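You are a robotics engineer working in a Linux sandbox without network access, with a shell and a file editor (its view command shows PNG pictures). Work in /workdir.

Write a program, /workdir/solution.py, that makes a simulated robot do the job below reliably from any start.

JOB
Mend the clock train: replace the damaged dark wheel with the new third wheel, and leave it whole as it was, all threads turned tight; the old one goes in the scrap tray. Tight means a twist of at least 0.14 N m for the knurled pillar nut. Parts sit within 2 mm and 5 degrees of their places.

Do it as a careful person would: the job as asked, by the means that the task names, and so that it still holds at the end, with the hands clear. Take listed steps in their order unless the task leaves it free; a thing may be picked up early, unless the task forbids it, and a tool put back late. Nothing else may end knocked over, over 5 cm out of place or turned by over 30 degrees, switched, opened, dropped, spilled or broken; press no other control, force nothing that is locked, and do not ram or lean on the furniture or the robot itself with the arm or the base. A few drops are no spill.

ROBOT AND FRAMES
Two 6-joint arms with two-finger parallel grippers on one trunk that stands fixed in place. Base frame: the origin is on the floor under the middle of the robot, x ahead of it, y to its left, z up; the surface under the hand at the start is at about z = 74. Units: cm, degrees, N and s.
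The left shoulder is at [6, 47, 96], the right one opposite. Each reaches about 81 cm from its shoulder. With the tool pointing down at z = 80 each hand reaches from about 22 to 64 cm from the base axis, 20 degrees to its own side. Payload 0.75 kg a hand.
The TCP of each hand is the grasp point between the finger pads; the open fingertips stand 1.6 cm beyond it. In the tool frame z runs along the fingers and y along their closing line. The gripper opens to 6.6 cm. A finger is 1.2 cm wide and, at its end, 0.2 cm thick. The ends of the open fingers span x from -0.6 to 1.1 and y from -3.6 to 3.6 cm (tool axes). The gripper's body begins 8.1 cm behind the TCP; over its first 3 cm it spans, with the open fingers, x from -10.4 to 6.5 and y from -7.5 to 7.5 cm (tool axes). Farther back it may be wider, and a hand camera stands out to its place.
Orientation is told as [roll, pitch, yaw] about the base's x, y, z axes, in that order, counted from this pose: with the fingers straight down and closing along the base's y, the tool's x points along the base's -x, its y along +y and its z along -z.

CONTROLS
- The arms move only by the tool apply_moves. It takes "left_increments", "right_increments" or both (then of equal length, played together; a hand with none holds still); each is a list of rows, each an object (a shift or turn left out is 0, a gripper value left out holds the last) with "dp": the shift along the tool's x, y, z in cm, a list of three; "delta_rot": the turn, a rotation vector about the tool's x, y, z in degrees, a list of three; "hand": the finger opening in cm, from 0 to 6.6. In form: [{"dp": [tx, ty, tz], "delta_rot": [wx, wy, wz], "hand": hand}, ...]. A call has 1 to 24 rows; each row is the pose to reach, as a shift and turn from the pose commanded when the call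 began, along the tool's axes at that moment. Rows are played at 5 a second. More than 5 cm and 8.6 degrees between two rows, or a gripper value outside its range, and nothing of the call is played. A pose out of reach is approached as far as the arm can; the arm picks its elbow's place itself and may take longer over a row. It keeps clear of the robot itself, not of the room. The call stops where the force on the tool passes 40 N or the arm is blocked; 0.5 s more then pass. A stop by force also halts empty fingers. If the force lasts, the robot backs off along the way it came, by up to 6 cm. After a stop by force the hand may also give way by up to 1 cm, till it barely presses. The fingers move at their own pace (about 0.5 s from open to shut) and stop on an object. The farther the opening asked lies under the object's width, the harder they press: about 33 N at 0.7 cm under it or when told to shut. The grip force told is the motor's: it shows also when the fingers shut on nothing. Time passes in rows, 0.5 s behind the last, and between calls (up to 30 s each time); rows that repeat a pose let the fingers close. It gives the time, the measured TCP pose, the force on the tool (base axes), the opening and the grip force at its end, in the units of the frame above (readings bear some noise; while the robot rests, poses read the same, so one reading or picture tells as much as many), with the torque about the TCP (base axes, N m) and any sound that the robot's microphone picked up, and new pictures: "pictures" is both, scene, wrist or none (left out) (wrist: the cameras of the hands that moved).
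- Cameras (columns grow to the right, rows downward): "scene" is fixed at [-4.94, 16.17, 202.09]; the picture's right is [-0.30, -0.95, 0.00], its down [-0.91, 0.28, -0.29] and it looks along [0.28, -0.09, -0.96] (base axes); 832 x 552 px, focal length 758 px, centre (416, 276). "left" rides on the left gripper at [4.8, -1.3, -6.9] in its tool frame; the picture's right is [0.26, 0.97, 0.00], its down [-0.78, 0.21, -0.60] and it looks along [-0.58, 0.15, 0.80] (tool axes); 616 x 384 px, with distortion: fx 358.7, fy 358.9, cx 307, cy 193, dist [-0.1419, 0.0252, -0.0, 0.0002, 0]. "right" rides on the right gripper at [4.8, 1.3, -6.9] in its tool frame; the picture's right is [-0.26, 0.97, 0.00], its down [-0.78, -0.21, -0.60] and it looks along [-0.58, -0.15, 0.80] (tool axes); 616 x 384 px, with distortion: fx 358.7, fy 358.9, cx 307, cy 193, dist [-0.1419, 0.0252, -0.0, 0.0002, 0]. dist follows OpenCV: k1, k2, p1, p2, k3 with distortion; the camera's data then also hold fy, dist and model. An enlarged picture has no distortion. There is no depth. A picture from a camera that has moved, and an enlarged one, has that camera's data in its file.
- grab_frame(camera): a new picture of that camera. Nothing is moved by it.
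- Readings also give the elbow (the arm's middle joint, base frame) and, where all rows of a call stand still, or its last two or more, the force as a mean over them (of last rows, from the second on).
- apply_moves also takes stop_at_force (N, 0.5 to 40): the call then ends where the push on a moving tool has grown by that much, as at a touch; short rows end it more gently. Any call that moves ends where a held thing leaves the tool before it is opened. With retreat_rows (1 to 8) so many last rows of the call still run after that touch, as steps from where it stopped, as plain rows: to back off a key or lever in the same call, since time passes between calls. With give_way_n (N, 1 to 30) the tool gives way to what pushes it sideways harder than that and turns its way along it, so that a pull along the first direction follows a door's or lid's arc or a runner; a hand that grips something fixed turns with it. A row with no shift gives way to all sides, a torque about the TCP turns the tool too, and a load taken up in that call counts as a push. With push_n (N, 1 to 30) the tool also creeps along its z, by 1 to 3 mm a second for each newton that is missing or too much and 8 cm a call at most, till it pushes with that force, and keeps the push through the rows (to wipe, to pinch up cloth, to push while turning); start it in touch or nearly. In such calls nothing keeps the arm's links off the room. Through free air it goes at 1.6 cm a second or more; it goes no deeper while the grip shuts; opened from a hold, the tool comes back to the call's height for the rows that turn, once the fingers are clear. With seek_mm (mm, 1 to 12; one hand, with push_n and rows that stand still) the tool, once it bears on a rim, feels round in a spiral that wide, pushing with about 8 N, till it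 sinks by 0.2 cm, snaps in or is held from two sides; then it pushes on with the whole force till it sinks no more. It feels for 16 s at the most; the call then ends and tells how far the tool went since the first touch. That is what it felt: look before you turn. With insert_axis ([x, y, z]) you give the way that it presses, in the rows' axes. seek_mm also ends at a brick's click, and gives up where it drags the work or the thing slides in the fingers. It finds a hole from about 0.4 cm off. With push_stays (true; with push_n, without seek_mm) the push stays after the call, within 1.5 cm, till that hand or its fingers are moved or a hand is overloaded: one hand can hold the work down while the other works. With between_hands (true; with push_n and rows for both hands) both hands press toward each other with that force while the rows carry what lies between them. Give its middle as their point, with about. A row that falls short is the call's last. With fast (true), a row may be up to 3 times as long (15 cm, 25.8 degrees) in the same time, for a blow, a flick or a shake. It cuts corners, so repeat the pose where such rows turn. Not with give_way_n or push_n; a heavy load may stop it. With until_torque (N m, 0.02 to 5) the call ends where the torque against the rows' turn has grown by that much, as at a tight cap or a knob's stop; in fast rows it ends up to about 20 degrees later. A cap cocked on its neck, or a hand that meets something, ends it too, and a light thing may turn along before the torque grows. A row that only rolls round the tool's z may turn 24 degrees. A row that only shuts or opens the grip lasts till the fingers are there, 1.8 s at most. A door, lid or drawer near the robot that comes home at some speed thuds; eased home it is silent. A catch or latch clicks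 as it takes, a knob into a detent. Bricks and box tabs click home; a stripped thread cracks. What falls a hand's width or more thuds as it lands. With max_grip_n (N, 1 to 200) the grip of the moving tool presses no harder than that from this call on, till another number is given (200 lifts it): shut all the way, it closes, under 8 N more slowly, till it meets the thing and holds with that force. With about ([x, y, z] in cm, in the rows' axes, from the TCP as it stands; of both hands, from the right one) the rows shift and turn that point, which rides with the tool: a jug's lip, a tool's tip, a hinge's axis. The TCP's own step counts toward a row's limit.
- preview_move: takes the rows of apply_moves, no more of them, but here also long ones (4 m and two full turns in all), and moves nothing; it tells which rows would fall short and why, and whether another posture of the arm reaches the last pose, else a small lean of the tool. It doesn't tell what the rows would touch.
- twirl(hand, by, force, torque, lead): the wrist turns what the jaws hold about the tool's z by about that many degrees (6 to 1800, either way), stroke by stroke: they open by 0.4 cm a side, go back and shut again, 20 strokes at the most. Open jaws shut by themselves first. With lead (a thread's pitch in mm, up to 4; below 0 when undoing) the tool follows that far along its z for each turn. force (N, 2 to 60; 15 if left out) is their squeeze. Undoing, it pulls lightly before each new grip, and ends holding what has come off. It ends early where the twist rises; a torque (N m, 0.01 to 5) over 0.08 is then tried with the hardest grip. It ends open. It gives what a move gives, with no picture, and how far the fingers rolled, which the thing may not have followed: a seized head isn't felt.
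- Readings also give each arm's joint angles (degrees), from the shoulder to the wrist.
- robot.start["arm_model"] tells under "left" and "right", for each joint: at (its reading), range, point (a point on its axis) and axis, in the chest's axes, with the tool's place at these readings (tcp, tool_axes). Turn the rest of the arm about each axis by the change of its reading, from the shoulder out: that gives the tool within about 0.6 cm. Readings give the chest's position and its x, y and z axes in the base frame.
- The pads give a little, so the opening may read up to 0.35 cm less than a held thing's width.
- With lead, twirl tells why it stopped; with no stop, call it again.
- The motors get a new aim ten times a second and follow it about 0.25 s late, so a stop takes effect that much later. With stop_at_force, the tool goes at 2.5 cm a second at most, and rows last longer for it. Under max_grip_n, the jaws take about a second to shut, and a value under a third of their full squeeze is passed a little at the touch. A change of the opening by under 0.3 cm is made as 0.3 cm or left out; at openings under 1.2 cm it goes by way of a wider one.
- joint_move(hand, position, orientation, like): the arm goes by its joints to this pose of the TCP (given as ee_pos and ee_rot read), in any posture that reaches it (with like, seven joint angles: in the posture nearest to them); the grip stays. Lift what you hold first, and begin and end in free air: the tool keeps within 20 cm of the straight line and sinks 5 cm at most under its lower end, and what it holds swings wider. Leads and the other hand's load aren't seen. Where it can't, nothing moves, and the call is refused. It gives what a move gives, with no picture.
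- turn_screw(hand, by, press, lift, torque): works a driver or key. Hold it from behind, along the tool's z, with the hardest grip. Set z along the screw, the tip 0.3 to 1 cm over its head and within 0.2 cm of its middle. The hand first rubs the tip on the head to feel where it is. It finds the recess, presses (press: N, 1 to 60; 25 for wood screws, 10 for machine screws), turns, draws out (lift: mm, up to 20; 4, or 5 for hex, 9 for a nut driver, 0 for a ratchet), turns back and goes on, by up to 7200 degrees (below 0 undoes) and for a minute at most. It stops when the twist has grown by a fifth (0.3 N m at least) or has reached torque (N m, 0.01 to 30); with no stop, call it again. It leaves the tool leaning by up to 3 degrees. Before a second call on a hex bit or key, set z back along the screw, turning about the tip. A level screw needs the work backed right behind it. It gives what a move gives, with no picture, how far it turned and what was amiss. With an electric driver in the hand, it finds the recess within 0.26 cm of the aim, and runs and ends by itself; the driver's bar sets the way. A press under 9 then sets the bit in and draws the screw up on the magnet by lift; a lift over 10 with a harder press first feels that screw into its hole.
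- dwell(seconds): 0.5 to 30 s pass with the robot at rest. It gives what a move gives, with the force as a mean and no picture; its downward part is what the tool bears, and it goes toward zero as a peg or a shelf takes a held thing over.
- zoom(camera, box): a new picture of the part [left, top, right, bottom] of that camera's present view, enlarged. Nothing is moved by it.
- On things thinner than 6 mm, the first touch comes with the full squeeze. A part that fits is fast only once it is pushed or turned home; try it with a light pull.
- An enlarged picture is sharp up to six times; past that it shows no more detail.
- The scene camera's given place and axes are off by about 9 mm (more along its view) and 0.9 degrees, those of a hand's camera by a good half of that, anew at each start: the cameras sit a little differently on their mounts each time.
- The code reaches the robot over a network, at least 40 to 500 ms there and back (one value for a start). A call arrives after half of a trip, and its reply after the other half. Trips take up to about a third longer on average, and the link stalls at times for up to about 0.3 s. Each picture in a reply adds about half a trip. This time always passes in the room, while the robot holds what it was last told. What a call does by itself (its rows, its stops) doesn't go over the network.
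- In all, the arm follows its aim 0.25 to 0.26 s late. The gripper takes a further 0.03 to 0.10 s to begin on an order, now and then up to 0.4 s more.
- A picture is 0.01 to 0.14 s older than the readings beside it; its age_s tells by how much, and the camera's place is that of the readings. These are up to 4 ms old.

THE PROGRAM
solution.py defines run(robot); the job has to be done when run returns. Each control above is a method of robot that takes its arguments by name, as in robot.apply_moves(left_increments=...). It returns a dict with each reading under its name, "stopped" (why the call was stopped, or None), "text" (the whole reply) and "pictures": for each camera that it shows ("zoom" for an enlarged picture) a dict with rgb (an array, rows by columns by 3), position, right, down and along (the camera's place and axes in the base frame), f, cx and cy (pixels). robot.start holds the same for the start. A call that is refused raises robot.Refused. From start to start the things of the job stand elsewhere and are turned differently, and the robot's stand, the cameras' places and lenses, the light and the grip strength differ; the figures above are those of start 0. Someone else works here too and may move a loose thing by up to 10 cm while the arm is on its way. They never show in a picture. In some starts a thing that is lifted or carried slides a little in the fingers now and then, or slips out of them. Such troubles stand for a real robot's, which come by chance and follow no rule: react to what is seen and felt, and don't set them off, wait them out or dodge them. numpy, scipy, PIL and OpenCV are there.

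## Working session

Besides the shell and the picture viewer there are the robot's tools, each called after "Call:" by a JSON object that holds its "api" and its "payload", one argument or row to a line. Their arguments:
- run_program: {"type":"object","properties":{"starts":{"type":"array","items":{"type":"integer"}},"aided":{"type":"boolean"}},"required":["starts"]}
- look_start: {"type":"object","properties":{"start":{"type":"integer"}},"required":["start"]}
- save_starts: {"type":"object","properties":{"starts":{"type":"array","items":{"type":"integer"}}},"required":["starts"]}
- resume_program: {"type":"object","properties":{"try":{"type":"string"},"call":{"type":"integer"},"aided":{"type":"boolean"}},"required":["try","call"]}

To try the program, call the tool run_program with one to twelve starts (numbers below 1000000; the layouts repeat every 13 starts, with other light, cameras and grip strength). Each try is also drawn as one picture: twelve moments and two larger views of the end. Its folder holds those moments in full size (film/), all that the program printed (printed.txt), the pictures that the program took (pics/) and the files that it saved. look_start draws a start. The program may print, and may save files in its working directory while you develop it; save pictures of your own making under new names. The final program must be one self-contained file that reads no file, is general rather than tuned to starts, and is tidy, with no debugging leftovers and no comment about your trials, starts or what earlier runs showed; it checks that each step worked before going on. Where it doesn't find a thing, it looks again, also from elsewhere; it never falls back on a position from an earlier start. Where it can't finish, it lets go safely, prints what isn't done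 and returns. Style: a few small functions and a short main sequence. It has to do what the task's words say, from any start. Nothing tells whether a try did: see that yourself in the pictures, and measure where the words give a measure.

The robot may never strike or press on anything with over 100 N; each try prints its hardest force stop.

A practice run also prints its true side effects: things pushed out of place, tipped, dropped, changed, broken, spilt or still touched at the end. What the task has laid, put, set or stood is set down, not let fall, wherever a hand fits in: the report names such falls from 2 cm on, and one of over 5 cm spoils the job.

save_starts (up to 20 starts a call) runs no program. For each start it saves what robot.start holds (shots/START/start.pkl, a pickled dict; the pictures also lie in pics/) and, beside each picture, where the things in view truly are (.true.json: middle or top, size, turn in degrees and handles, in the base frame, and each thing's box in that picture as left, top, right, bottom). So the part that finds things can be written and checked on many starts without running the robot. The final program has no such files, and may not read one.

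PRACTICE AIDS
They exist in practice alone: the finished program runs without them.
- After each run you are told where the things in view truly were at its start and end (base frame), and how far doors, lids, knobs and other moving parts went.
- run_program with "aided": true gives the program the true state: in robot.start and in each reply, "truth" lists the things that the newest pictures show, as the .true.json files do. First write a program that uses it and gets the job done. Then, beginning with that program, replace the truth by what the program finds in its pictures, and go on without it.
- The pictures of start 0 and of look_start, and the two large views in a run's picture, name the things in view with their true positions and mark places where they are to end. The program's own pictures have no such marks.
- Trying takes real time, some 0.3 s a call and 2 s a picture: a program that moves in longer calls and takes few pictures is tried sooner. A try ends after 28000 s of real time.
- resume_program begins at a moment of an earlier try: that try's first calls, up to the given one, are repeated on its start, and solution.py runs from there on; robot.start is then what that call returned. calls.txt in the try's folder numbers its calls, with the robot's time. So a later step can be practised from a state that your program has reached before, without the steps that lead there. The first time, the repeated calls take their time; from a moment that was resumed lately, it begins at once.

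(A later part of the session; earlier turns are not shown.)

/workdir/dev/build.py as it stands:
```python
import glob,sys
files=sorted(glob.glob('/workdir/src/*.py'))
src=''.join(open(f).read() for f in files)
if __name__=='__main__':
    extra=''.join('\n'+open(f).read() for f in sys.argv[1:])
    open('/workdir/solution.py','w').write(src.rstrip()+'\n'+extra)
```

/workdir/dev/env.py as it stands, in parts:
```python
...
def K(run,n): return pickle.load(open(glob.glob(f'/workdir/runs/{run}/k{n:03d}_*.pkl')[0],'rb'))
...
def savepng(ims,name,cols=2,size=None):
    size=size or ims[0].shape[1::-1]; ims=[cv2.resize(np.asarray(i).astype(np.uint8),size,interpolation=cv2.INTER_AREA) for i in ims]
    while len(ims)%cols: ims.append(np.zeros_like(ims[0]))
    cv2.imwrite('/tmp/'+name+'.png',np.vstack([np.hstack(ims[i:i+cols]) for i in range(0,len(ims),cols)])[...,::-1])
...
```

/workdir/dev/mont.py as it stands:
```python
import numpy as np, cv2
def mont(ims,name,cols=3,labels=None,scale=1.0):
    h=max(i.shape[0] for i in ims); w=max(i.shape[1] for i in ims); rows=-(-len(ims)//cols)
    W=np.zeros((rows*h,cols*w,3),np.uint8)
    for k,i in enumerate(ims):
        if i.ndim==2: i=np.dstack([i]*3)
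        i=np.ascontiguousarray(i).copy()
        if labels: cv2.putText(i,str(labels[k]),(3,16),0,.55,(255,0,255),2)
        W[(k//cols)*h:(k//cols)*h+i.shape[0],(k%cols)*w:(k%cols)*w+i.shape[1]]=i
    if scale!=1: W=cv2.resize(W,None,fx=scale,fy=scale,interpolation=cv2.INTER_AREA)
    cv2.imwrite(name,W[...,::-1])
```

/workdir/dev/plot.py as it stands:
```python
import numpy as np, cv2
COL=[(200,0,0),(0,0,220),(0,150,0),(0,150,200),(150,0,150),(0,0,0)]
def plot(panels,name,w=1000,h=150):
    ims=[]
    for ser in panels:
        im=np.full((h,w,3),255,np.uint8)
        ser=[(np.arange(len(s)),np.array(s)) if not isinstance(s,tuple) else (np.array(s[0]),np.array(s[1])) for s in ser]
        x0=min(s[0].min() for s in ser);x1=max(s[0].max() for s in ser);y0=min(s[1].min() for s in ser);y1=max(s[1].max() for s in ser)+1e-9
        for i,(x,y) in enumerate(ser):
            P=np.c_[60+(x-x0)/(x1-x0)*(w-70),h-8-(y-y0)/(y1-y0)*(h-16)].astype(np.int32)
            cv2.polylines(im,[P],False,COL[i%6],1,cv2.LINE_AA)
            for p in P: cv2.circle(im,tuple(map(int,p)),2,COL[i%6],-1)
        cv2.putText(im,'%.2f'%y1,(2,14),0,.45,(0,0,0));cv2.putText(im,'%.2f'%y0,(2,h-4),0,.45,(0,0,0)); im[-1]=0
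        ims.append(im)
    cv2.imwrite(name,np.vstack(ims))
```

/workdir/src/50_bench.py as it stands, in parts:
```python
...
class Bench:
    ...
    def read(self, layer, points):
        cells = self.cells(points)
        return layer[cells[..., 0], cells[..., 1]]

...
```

```bash
cd /workdir && cat > /tmp/a.py <<'EOF'
exec(open('/workdir/dev/env.py').read())
ims=[K('028_start17',n)['rgb'] for n in (93,94)]+[K('028_start23',n)['rgb'] for n in (26,27,29,30)]
savepng(ims,'a',cols=2,size=(600,372))
for r,n in (('028_start17',93),('028_start23',27),('028_start23',29)):
    print([(t['name'],t['centre'],t['yaw'],t['tilt']) for t in K(r,n)['truth'] if t['name'] in ('train bridge','third wheel')])
EOF
python3 /tmp/a.py; grep "rest.*74.[0-9]*\]" runs/028_start17/log.txt | sed -n 5,6p; awk '$0~/ (39[5-9]|40[0-9])\./' runs/028_start23/calls.txt | cut -c1-150 | head -14; head -3 runs/028_start23/calls.txt
```

```text
[('third wheel', [38.5, 1.3, 78.9], 31.0, 0), ('train bridge', [35.3, 17.8, 74.2], 0.0, 0)]
[('third wheel', [49.0, 7.8, 78.9], -22.0, 58), ('train bridge', [37.2, -1.6, 74.2], -136.0, 0)]
[('third wheel', [54.9, 14.6, 76.2], -33.0, 130), ('train bridge', [37.2, -1.6, 74.2], -136.0, 0)]
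  rest l spare 1.25 [28.5 15.5 74.2] tool tilt 0 slack 21.7 cpu 0.0
  rest l spare 1.25 [28.5  15.5  74.66] tool tilt 1 slack 21.9 cpu 0.0
193 396.2 s apply_moves
194 398.2 s apply_moves
195 398.4 s grab_frame
196 400.0 s apply_moves
197 401.4 s apply_moves
198 402.6 s apply_moves
199 403.9 s apply_moves
200 405.5 s apply_moves
1 1.5 s joint_move
2 3.4 s joint_move
3 3.5 s grab_frame
```

View /tmp/a.png

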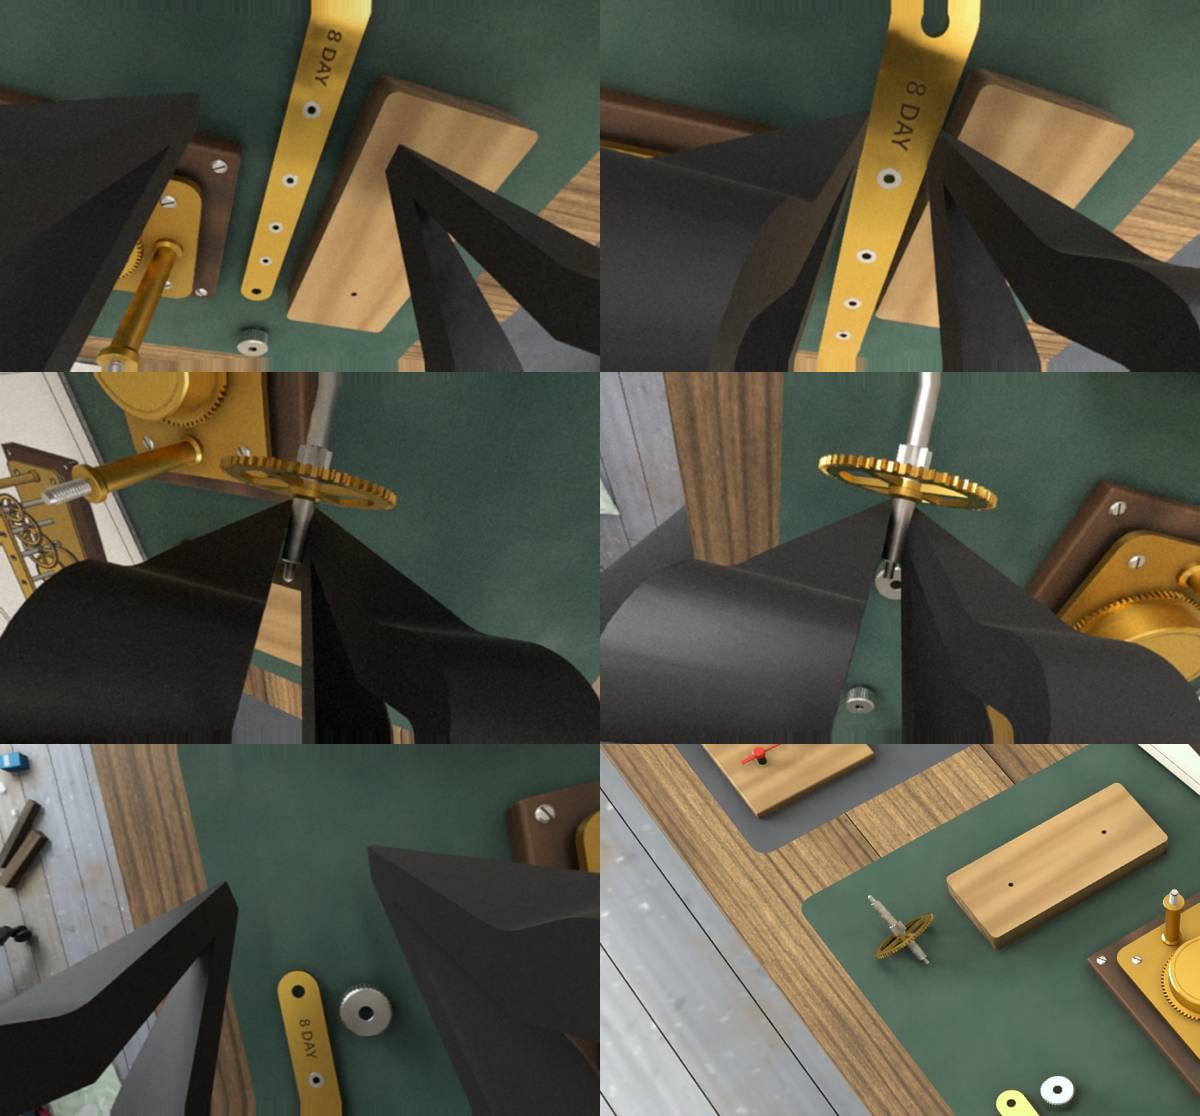

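```bash
cd /workdir && echo "--15"; awk '/== fit escape/,/== fit second/' runs/028_start15/log.txt | grep  "PECK\|gauge True\|==" | sed 's/  */ /g' | cut -c1-150 | tail -32; echo "--24";  awk '/== fit train/,/== fit second/' runs/028_start24/log.txt | grep  "PECK\|gauge" | sed 's/  */ /g' | cut -c1-150; echo "--20";  awk '/== fit train/,/== fit second/' runs/028_start20/log.txt | grep -v "sight\|settle" | sed 's/  */ /g' | cut -c1-150
```

```text
--15
== fit escape wheel t 468.7 14:51
 gauge True [ 0.09 -0.04 0.02 0.09 1.48 0.09] at [ 3.24 -0.04 5.93] sup 0.65 n 93 tilt 73.9 err(tool) [0.1 0.08 0.1 ] tilt 71
 gauge True [ 0. 0.03 0.07 -0.49 0.53 0.54] at [ 3.24 -0. 6. ] sup 0.44 n 64 tilt 1.2 err(tool) [ 0.1 0.08 -0.05] tilt 3
 PECK k39 aim [0. 0. 0.] is [-0.04 0.16 0.59] rise 0.59 err(tool) [ 0.1 0.1 -0.08] tilt 4
 PECK k41 aim [-0. 0.01 -0.01] is [-0.24 0.1 0.6 ] rise 0.61 err(tool) [ 0.06 0.02 -0.04] tilt 4
 PECK k43 aim [-0.06 0.11 -0.01] is [-0.32 0.16 0.59] rise 0.60 err(tool) [ 0.05 0.03 -0.05] tilt 4
 PECK k45 aim [ 0.06 -0.1 -0.01] is [-0.27 -0.1 0.59] rise 0.60 err(tool) [ 0.12 0.06 -0.1 ] tilt 2
 PECK k47 aim [-0.11 -0.05 -0.01] is [-0.08 0. 0.05] rise 0.05 err(tool) [ 0.21 0.02 -0.09] tilt 2
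== fit train bridge t 551.0 14:55
 gauge True [-0.08 0.01 -0.19 0.05 0.11 -0.01] at [0.51 0.01 1.53] sup 0.95 n 57 tilt 1.3 err(tool) [0.02 0.07 0.15] tilt 1
 gauge True [ 0.01 0. -0.02 0.03 0.1 0.03] at [0.52 0.01 1.51] sup 0.88 n 53 tilt 0.4 err(tool) [-0.11 0.08 0.14] tilt 1
 gauge True [ 0.02 0.01 -0.04 0. 0.4 0.04] at [0.54 0.02 1.47] sup 0.85 n 51 tilt 0.9 err(tool) [-0.16 0.04 0.14] tilt 1
 PECK k53 aim [0. 0. 0.] is [0.08 0.05 1.26] rise 1.26 err(tool) [-0.14 0.12 0.09] tilt 1
 gauge True [ 0.02 0.01 -0.04 0.02 1.27 0.12] at [0.56 0.03 1.43] sup 0.91 n 55 tilt 1.3 err(tool) [-0.14 0.04 0.15] tilt 1
 PECK k55 aim [-0.08 0.02 -0.09] is [-0.01 0.03 1.43] rise 1.52 err(tool) [-0.16 0.1 0.17] tilt 0
 gauge True [ 0.01 -0. -0. 0.03 1.24 0.13] at [0.57 0.03 1.42] sup 0.85 n 51 tilt 0.9 err(tool) [-0.17 0.06 0.22] tilt 1
 PECK k57 aim [-0.2 0.02 -0.09] is [-0.63 0.13 1.48] rise 1.57 err(tool) [-0.12 0.06 0.12] tilt 0
 gauge True [ 0. -0. -0.04 -0.08 2.31 -0.22] at [0.57 0.02 1.38] sup 0.85 n 51 tilt 2.2 err(tool) [-0.11 0.05 0.12] tilt 1
 PECK k59 aim [ 0.04 0.01 -0.09] is [-0.05 0. 1.45] rise 1.54 err(tool) [-0.1 0.07 0.19] tilt 0
 gauge True [ 0.01 0. -0.01 -0.11 1.38 -0.05] at [0.58 0.02 1.37] sup 0.93 n 56 tilt 1.2 err(tool) [-0.06 0.04 0.16] tilt 0
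 PECK k61 aim [-0.08 -0.1 -0.09] is [-0.5 -0.07 1.49] rise 1.59 err(tool) [-0.17 0.07 0.16] tilt 0
 gauge True [-0. -0. -0. 0.05 2.12 -0.09] at [0.58 0.02 1.37] sup 1.00 n 58 tilt 1.4 err(tool) [-0.12 0.09 0.1 ] tilt 0
 PECK k63 aim [-0.08 0.14 -0.09] is [-0.14 0.13 1.53] rise 1.62 err(tool) [-0.02 0.06 0.14] tilt 0
 gauge True [ 0.02 0. -0.03 0.01 1.33 -0.16] at [0.6 0.02 1.34] sup 1.00 n 59 tilt 1.2 err(tool) [-0.11 0.03 0.12] tilt 0
 PECK k65 aim [-0.3 -0.08 -0.09] is [-0.57 -0.06 1.45] rise 1.54 err(tool) [-0.18 0.01 0.13] tilt 0
 gauge True [ 0. 0. -0.03 0.08 1.9 0.08] at [0.6 0.03 1.31] sup 1.00 n 59 tilt 1.9 err(tool) [-0.11 -0. 0.09] tilt 1
 PECK k67 aim [ 0.14 0.11 -0.09] is [0.02 0.05 1.37] rise 1.46 err(tool) [-0.12 0.05 0.13] tilt 0
 gauge True [ 0.01 0. -0.02 0.05 1.4 0.16] at [0.61 0.03 1.3 ] sup 1.00 n 58 tilt 1.1 err(tool) [-0.16 0.1 0.13] tilt 0
 PECK k69 aim [-0.3 0.12 -0.09] is [-0.74 0.24 1.47] rise 1.56 err(tool) [-0.13 0.03 0.14] tilt 0
 gauge True [ 0.01 0. -0.02 -0.06 2.05 -0.15] at [0.62 0.03 1.28] sup 1.00 n 57 tilt 1.8 err(tool) [-0.11 0.07 0.16] tilt 1
 PECK k71 aim [ 0.14 -0.09 -0.09] is [ 0.15 -0.05 0.12] rise 0.21 err(tool) [-0.13 0.02 0.21] tilt 0
== fit second pillar nut t 700.6 15:05
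--24
 gauge True [0.05 0. 0.05 0.01 0.16 0.09] at [0.34 0. 1.56] sup 1.00 n 65 tilt 1.0 err(tool) [-0.15 0.06 0.01] tilt 0
 gauge True [ 0.02 0.01 -0.03 0.04 0.24 0.04] at [0.36 0.01 1.53] sup 0.99 n 65 tilt 0.3 err(tool) [-0.08 0.05 0.13] tilt 1
 gauge True [ 0. 0. -0. 0.04 0.03 -0.01] at [0.36 0.01 1.53] sup 1.00 n 66 tilt 0.2 err(tool) [-0.1 0.03 0.14] tilt 1
 PECK k40 aim [0. 0. 0.] is [0.02 0.07 1.3 ] rise 1.30 err(tool) [-0.1 0.07 0.12] tilt 0
 gauge True [ 0.01 -0. -0. 0.1 0.87 -0.03] at [0.37 0.01 1.52] sup 0.99 n 64 tilt 0.9 err(tool) [-0.09 -0. 0.13] tilt 1
 PECK k42 aim [-0.04 0.01 -0.05] is [0.04 0.05 0.1 ] rise 0.16 err(tool) [-0.01 0.05 0.11] tilt 0
--20
== fit train bridge t 404.4 14:48
 spot k37 train bridge True [ 30.09 -10.04 74.43] az -136 tilt 1 sup 1.00 n 211 cpu 0.2
 >> stopped in row 3 (right hand): the held thing left the tool
 stay [-0.01 0.04 0.01] dt 0.8 F [ 1.4 1.5 -0.1]
Trying again: the train bridge slipped out of the fingers.
 spot k38 train bridge True [30.12 -9.95 74. ] az -135 tilt 0 sup 0.99 n 271 cpu 0.3
 spot k40 train bridge True [30.05 -9.98 74.42] az -135 tilt 1 sup 1.00 n 207 cpu 0.3
 gauge True [ 0. -0. -0.19 -0.01 -0.07 0.09] at [ 0.46 -0. 1.52] sup 1.00 n 62 tilt 0.6 err(tool) [-0.11 0.02 0.17] tilt 0
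CHECKPOINT held2 call 241 t 440.7
 gauge True [ 0.03 0.01 -0.05 0.04 0.34 0.1 ] at [0.49 0. 1.48] sup 1.00 n 62 tilt 0.6 err(tool) [-0.03 0.05 0.01] tilt 0
 gauge True [ 0. 0. -0.01 0.06 0.08 0. ] at [0.5 0.01 1.47] sup 1.00 n 62 tilt 0.4 err(tool) [-0.08 0.03 0.04] tilt 1
 PECK k44 aim [0. 0. 0.] is [0.06 0. 0.53] rise 0.53 err(tool) [-0.06 0. 0.03] tilt 3
 gauge True [ 0.03 0.01 -0.04 0.14 6.68 0.04] at [0.53 0.01 1.43] sup 1.00 n 62 tilt 7.0 err(tool) [-0.02 0.02 0.08] tilt 6
 PECK k46 aim [0. 0. 0.] is [ 0.05 -0.01 0.1 ] rise 0.10 err(tool) [-0.11 -0.08 0.11] tilt 0
CHECKPOINT fit2 call 271 t 471.4
== fit second pillar nut t 471.4 14:53
```

```bash
cd /workdir && awk '/== fit first/,0' runs/028_start22/log.txt | grep -v "spot k.*False\|rest\|CHECK" | sed 's/  */ /g; s/stopped in //' | cut -c1-165 | head -52
```

```text
== fit first pillar nut t 595.5 14:59
 sight k49 r t 600.9 False [ 0. 0.01 -0. -0. -0. -0. ] sup 0.74 n 14 sd [0.14 0.08 0.11]
 spot k50 first pillar nut True [44.85 3.46 74.66] az 0 tilt 0 sup 0.93 n 53 cpu 0.1
 settle False [-0.2 -0.12 -0.39] [-0.29 0.23 0.08] dt 2.6
 sight k51 r t 610.7 False [ 0. 0. -0. -0. -0. -0.] sup 0.00 n 0 sd [0.16 0.15 0.16]
 gauge True [0.07 0.02 0.05 0. 0. 0. ] at [0.44 0.02 1.98] tilt 1.2 err(tool) [-0.32 -0.01 0.17] tilt 1
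 sight k52 r t 614.0 True [-0.01 0.02 -0.03 -0.17 0.04 -0.04] sup 0.76 n 187 sd [0.03 0.03 0.04]
 sight k53 r t 616.1 True [ 0.01 0. 0.06 0.07 0.08 -0.05] sup 0.95 n 57 sd [0.07 0.06 0.07]
 gauge True [ 0. -0. 0. 0. 0. 0.] at [0.44 0.02 1.98] tilt 1.1 err(tool) [-0.22 -0.02 0.21] tilt 1
 sight k54 r t 618.5 True [-0.01 0.01 0. -0.01 0.06 -0.09] sup 0.91 n 50 sd [0.06 0.05 0.06]
 gauge True [ 0. 0. 0. -0. -0. 0.] at [0.44 0.02 1.98] tilt 0.5 err(tool) [-0.25 -0.05 0.19] tilt 1
 settle True [0.01 0.06 0.07] [0.18 0.09 0.08] dt 1.3
 SEEK from [-0.29 -0.04 0.86] F [-0.5 -0.2 0.5] lag [ 0.17 -0.61 -0.16]
 >> the right tool went since the first touch: [-0.07, -0.08, -0.36] | row 2 (right hand): it sank and bears again, or is held from two sides
 stay [-0.01 0. 0.01] dt 0.9 F [ 1.9 1.2 -1.1]
 touch [-0.28 0.01 0.7 ] end [-0.38 -0.01 0.34] dt 15.6 stopped True F [ 1.9 1.2 -1.1] err(tool) [-0.53 -0.04 0.01] tilt 0
 stroke t 638.3 turns 0.08 rise 0.60 before -0.39 after -0.53 [0.56 0.02] F [-12.4 -9.8 4.4] Tz 0.01 2.06 20.3 0.01>0.01
 stroke t 640.8 turns 0.38 rise 0.57 before -0.53 after -0.74 [ 0.64 -0.01] F [-5.3 -5.3 1. ] Tz 0.07 2.06 20.6 -0.00>-0.00
 pull False ['0.03/-10N', '0.01/1N']
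 settle False [-0.05 -0.03 -0.27] [-0.23 0.15 0.03] dt 1.7
 stroke t 652.4 turns 0.77 rise 0.53 before -0.27 after -0.38 [0.14 0.05] F [-1.3 0.4 5.4] Tz -0.03 2.06 18.9 0.03>0.02
 settle False [-0.02 -0.03 -0.01] [-0.22 -0.21 -0.17] dt 1.7
 stroke t 661.4 turns 1.16 rise 0.49 before -0.01 after -0.18 [0.03 0.03] F [-4. -3.9 1.5] Tz 0.09 2.06 19.3 0.08>0.05
 settle False [-0.27 -0.13 -0.54] [-0.12 1.02 0.07] dt 1.7
 stroke t 669.5 turns 1.55 rise 0.45 before -0.54 after -0.67 [0.3 0.3] F [-1.9 -2.6 -0.9] Tz 0.03 2.06 18.1 0.04>0.03
 settle True [-0. -0.03 0.18] [0.19 0.11 0.13] dt 0.9
 stroke t 677.2 turns 1.94 rise 0.41 before 0.18 after -0.12 [-0.07 0.01] F [-6.4 -5.9 2.5] Tz 0.08 2.09 20.6 0.05>0.04
 settle False [-0.2 -0.11 -0.62] [-0.25 0.79 -0.03] dt 1.7
 stroke t 685.9 turns 2.33 rise 0.38 before -0.62 after -0.55 [0.34 0.22] F [-2. -3.1 -0.7] Tz 0.11 2.06 19.0 -0.09>-0.05
 settle False [-0.07 -0.06 -0.05] [-0.17 0.26 -0.03] dt 1.7
 stroke t 694.9 turns 2.72 rise 0.34 before -0.05 after -0.08 [0.05 0.08] F [-2.1 -2.7 3.8] Tz 0.01 2.06 20.1 -0.03>-0.02
 settle False [-0.12 -0.06 -0.47] [-0.35 0.48 0.02] dt 1.7
 stroke t 703.6 turns 3.11 rise 0.30 before -0.47 after -0.51 [0.25 0.14] F [-2.9 -3.4 -0.6] Tz 0.05 2.06 19.0 -0.01>-0.00
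 settle False [-0.14 -0.08 -0.11] [-0.23 0.43 0.18] dt 1.7
 stroke t 712.1 turns 3.50 rise 0.26 before -0.11 after -0.15 [0.08 0.15] F [-3.1 -2.2 0.5] Tz 0.05 2.06 19.2 0.01>0.01
 settle True [0.07 0.04 0.18] [ 0.25 -0.05 0.03] dt 0.0
 stroke t 718.7 turns 3.88 rise 0.22 before 0.18 after -0.25 [-0.1 -0.08] F [-1.9 -1. 1.9] Tz 0.06 2.03 12.9 -0.01>-0.00
 settle True [0. 0.05 0.07] [ 0.13 -0. -0.12] dt 0.0
 stroke t 725.1 turns 4.27 rise 0.18 before 0.07 after -0.10 [-0.08 -0.02] F [-3.7 -3.9 1.3] Tz 0.07 2.06 19.8 0.03>0.02
 settle True [0.11 0.03 0.12] [-0.04 -0.43 -0.02] dt 0.0
 stroke t 732.1 turns 4.66 rise 0.14 before 0.12 after -0.18 [-0.06 -0.11] F [-0.9 -1.3 0.6] Tz 0.07 2.06 19.0 -0.02>-0.01
 settle True [-0. 0.03 -0.09] [-0.07 0.3 -0.12] dt 0.0
 stroke t 738.9 turns 5.05 rise 0.10 before -0.09 after -0.39 [ 0.03 -0.01] F [-4.1 -5.3 -1. ] Tz 0.09 2.06 19.2 0.02>0.01
 settle True [ 0.01 -0.05 -0.02] [-0.02 -0.24 -0.03] dt 0.0
 stroke t 746.1 turns 5.43 rise 0.07 before -0.02 after -0.21 [0.06 0. ] F [-2.4 -2.8 1.8] Tz 0.05 2.06 19.9 0.01>0.01
 settle True [0.11 0.02 0.16] [ 0.09 -0.2 -0.02] dt 0.0
 stroke t 752.8 turns 5.82 rise 0.03 before 0.16 after -0.20 [-0.06 -0.11] F [-1.7 -2.1 1.8] Tz 0.05 2.06 19.3 -0.03>-0.02
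 settle False [-0.06 -0.09 -0.32] [-0.27 0.23 -0.13] dt 1.8
 >> row 7 (right hand): the held thing left the tool
 stay [-0.18 -0.22 -0.01] dt 1.4 F [3.1 2. 2.3]
 stroke t 762.0 turns 5.82 rise 0.03 before -0.32 after -0.36 [0.22 0.09] F [3.1 2. 2.3] Tz 0.03 1.68 0.0 -0.03>-0.02
Trying again: the first pillar nut is not between the fingers.
```

```bash
cd /workdir && wc src/*.py && ls dev runs | head -80
```

```text
  108   370  2894 src/10_geom.py
  301  1920 15896 src/20_vision.py
  113   782  5519 src/30_shapes.py
  338  2088 18031 src/40_hand.py
  222  1406 11027 src/50_bench.py
  185  1109  9704 src/60_workshop.py
  126   919  6946 src/70_plan.py
  299  1675 13715 src/80_steps.py
   81   339  3066 src/90_main.py
 1773 10608 86798 total
dev:
an1.py
an2.py
ba1.pkl
ba1.py
base0.py
build.py
cams5.pkl
env.py
fake.py
fing1.py
fing2.py
fing3.py
kin0.py
kin1.py
mock.py
mont.py
mov1.py
plot.py
rect.py
sub.py
sum.py
t1.py
t10.py
t11.py
t12.py
t2.py
t3.py
t4.py
t5.py
t6.py
t7.py
t8.py
t9.py
t_common.py
wset.py
wtest.py

runs:
002_start1
003_start1
004_start5
005_start5
006_start2
007_start2
007_start5
008_start5
009_start5
010_start5
011_start5
012_start5
013_start5
014_start11
014_start2
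014_start6
015_start0
015_start1
015_start10
015_start11
015_start12
015_start3
015_start4
015_start5
015_start6
015_start7
015_start8
015_start9
016_start7
017_start7
018_start7
019_start0
019_start11
019_start2
019_start5
020_start11
020_start2
020_start5
020_start7
021_start11
021_start2
```

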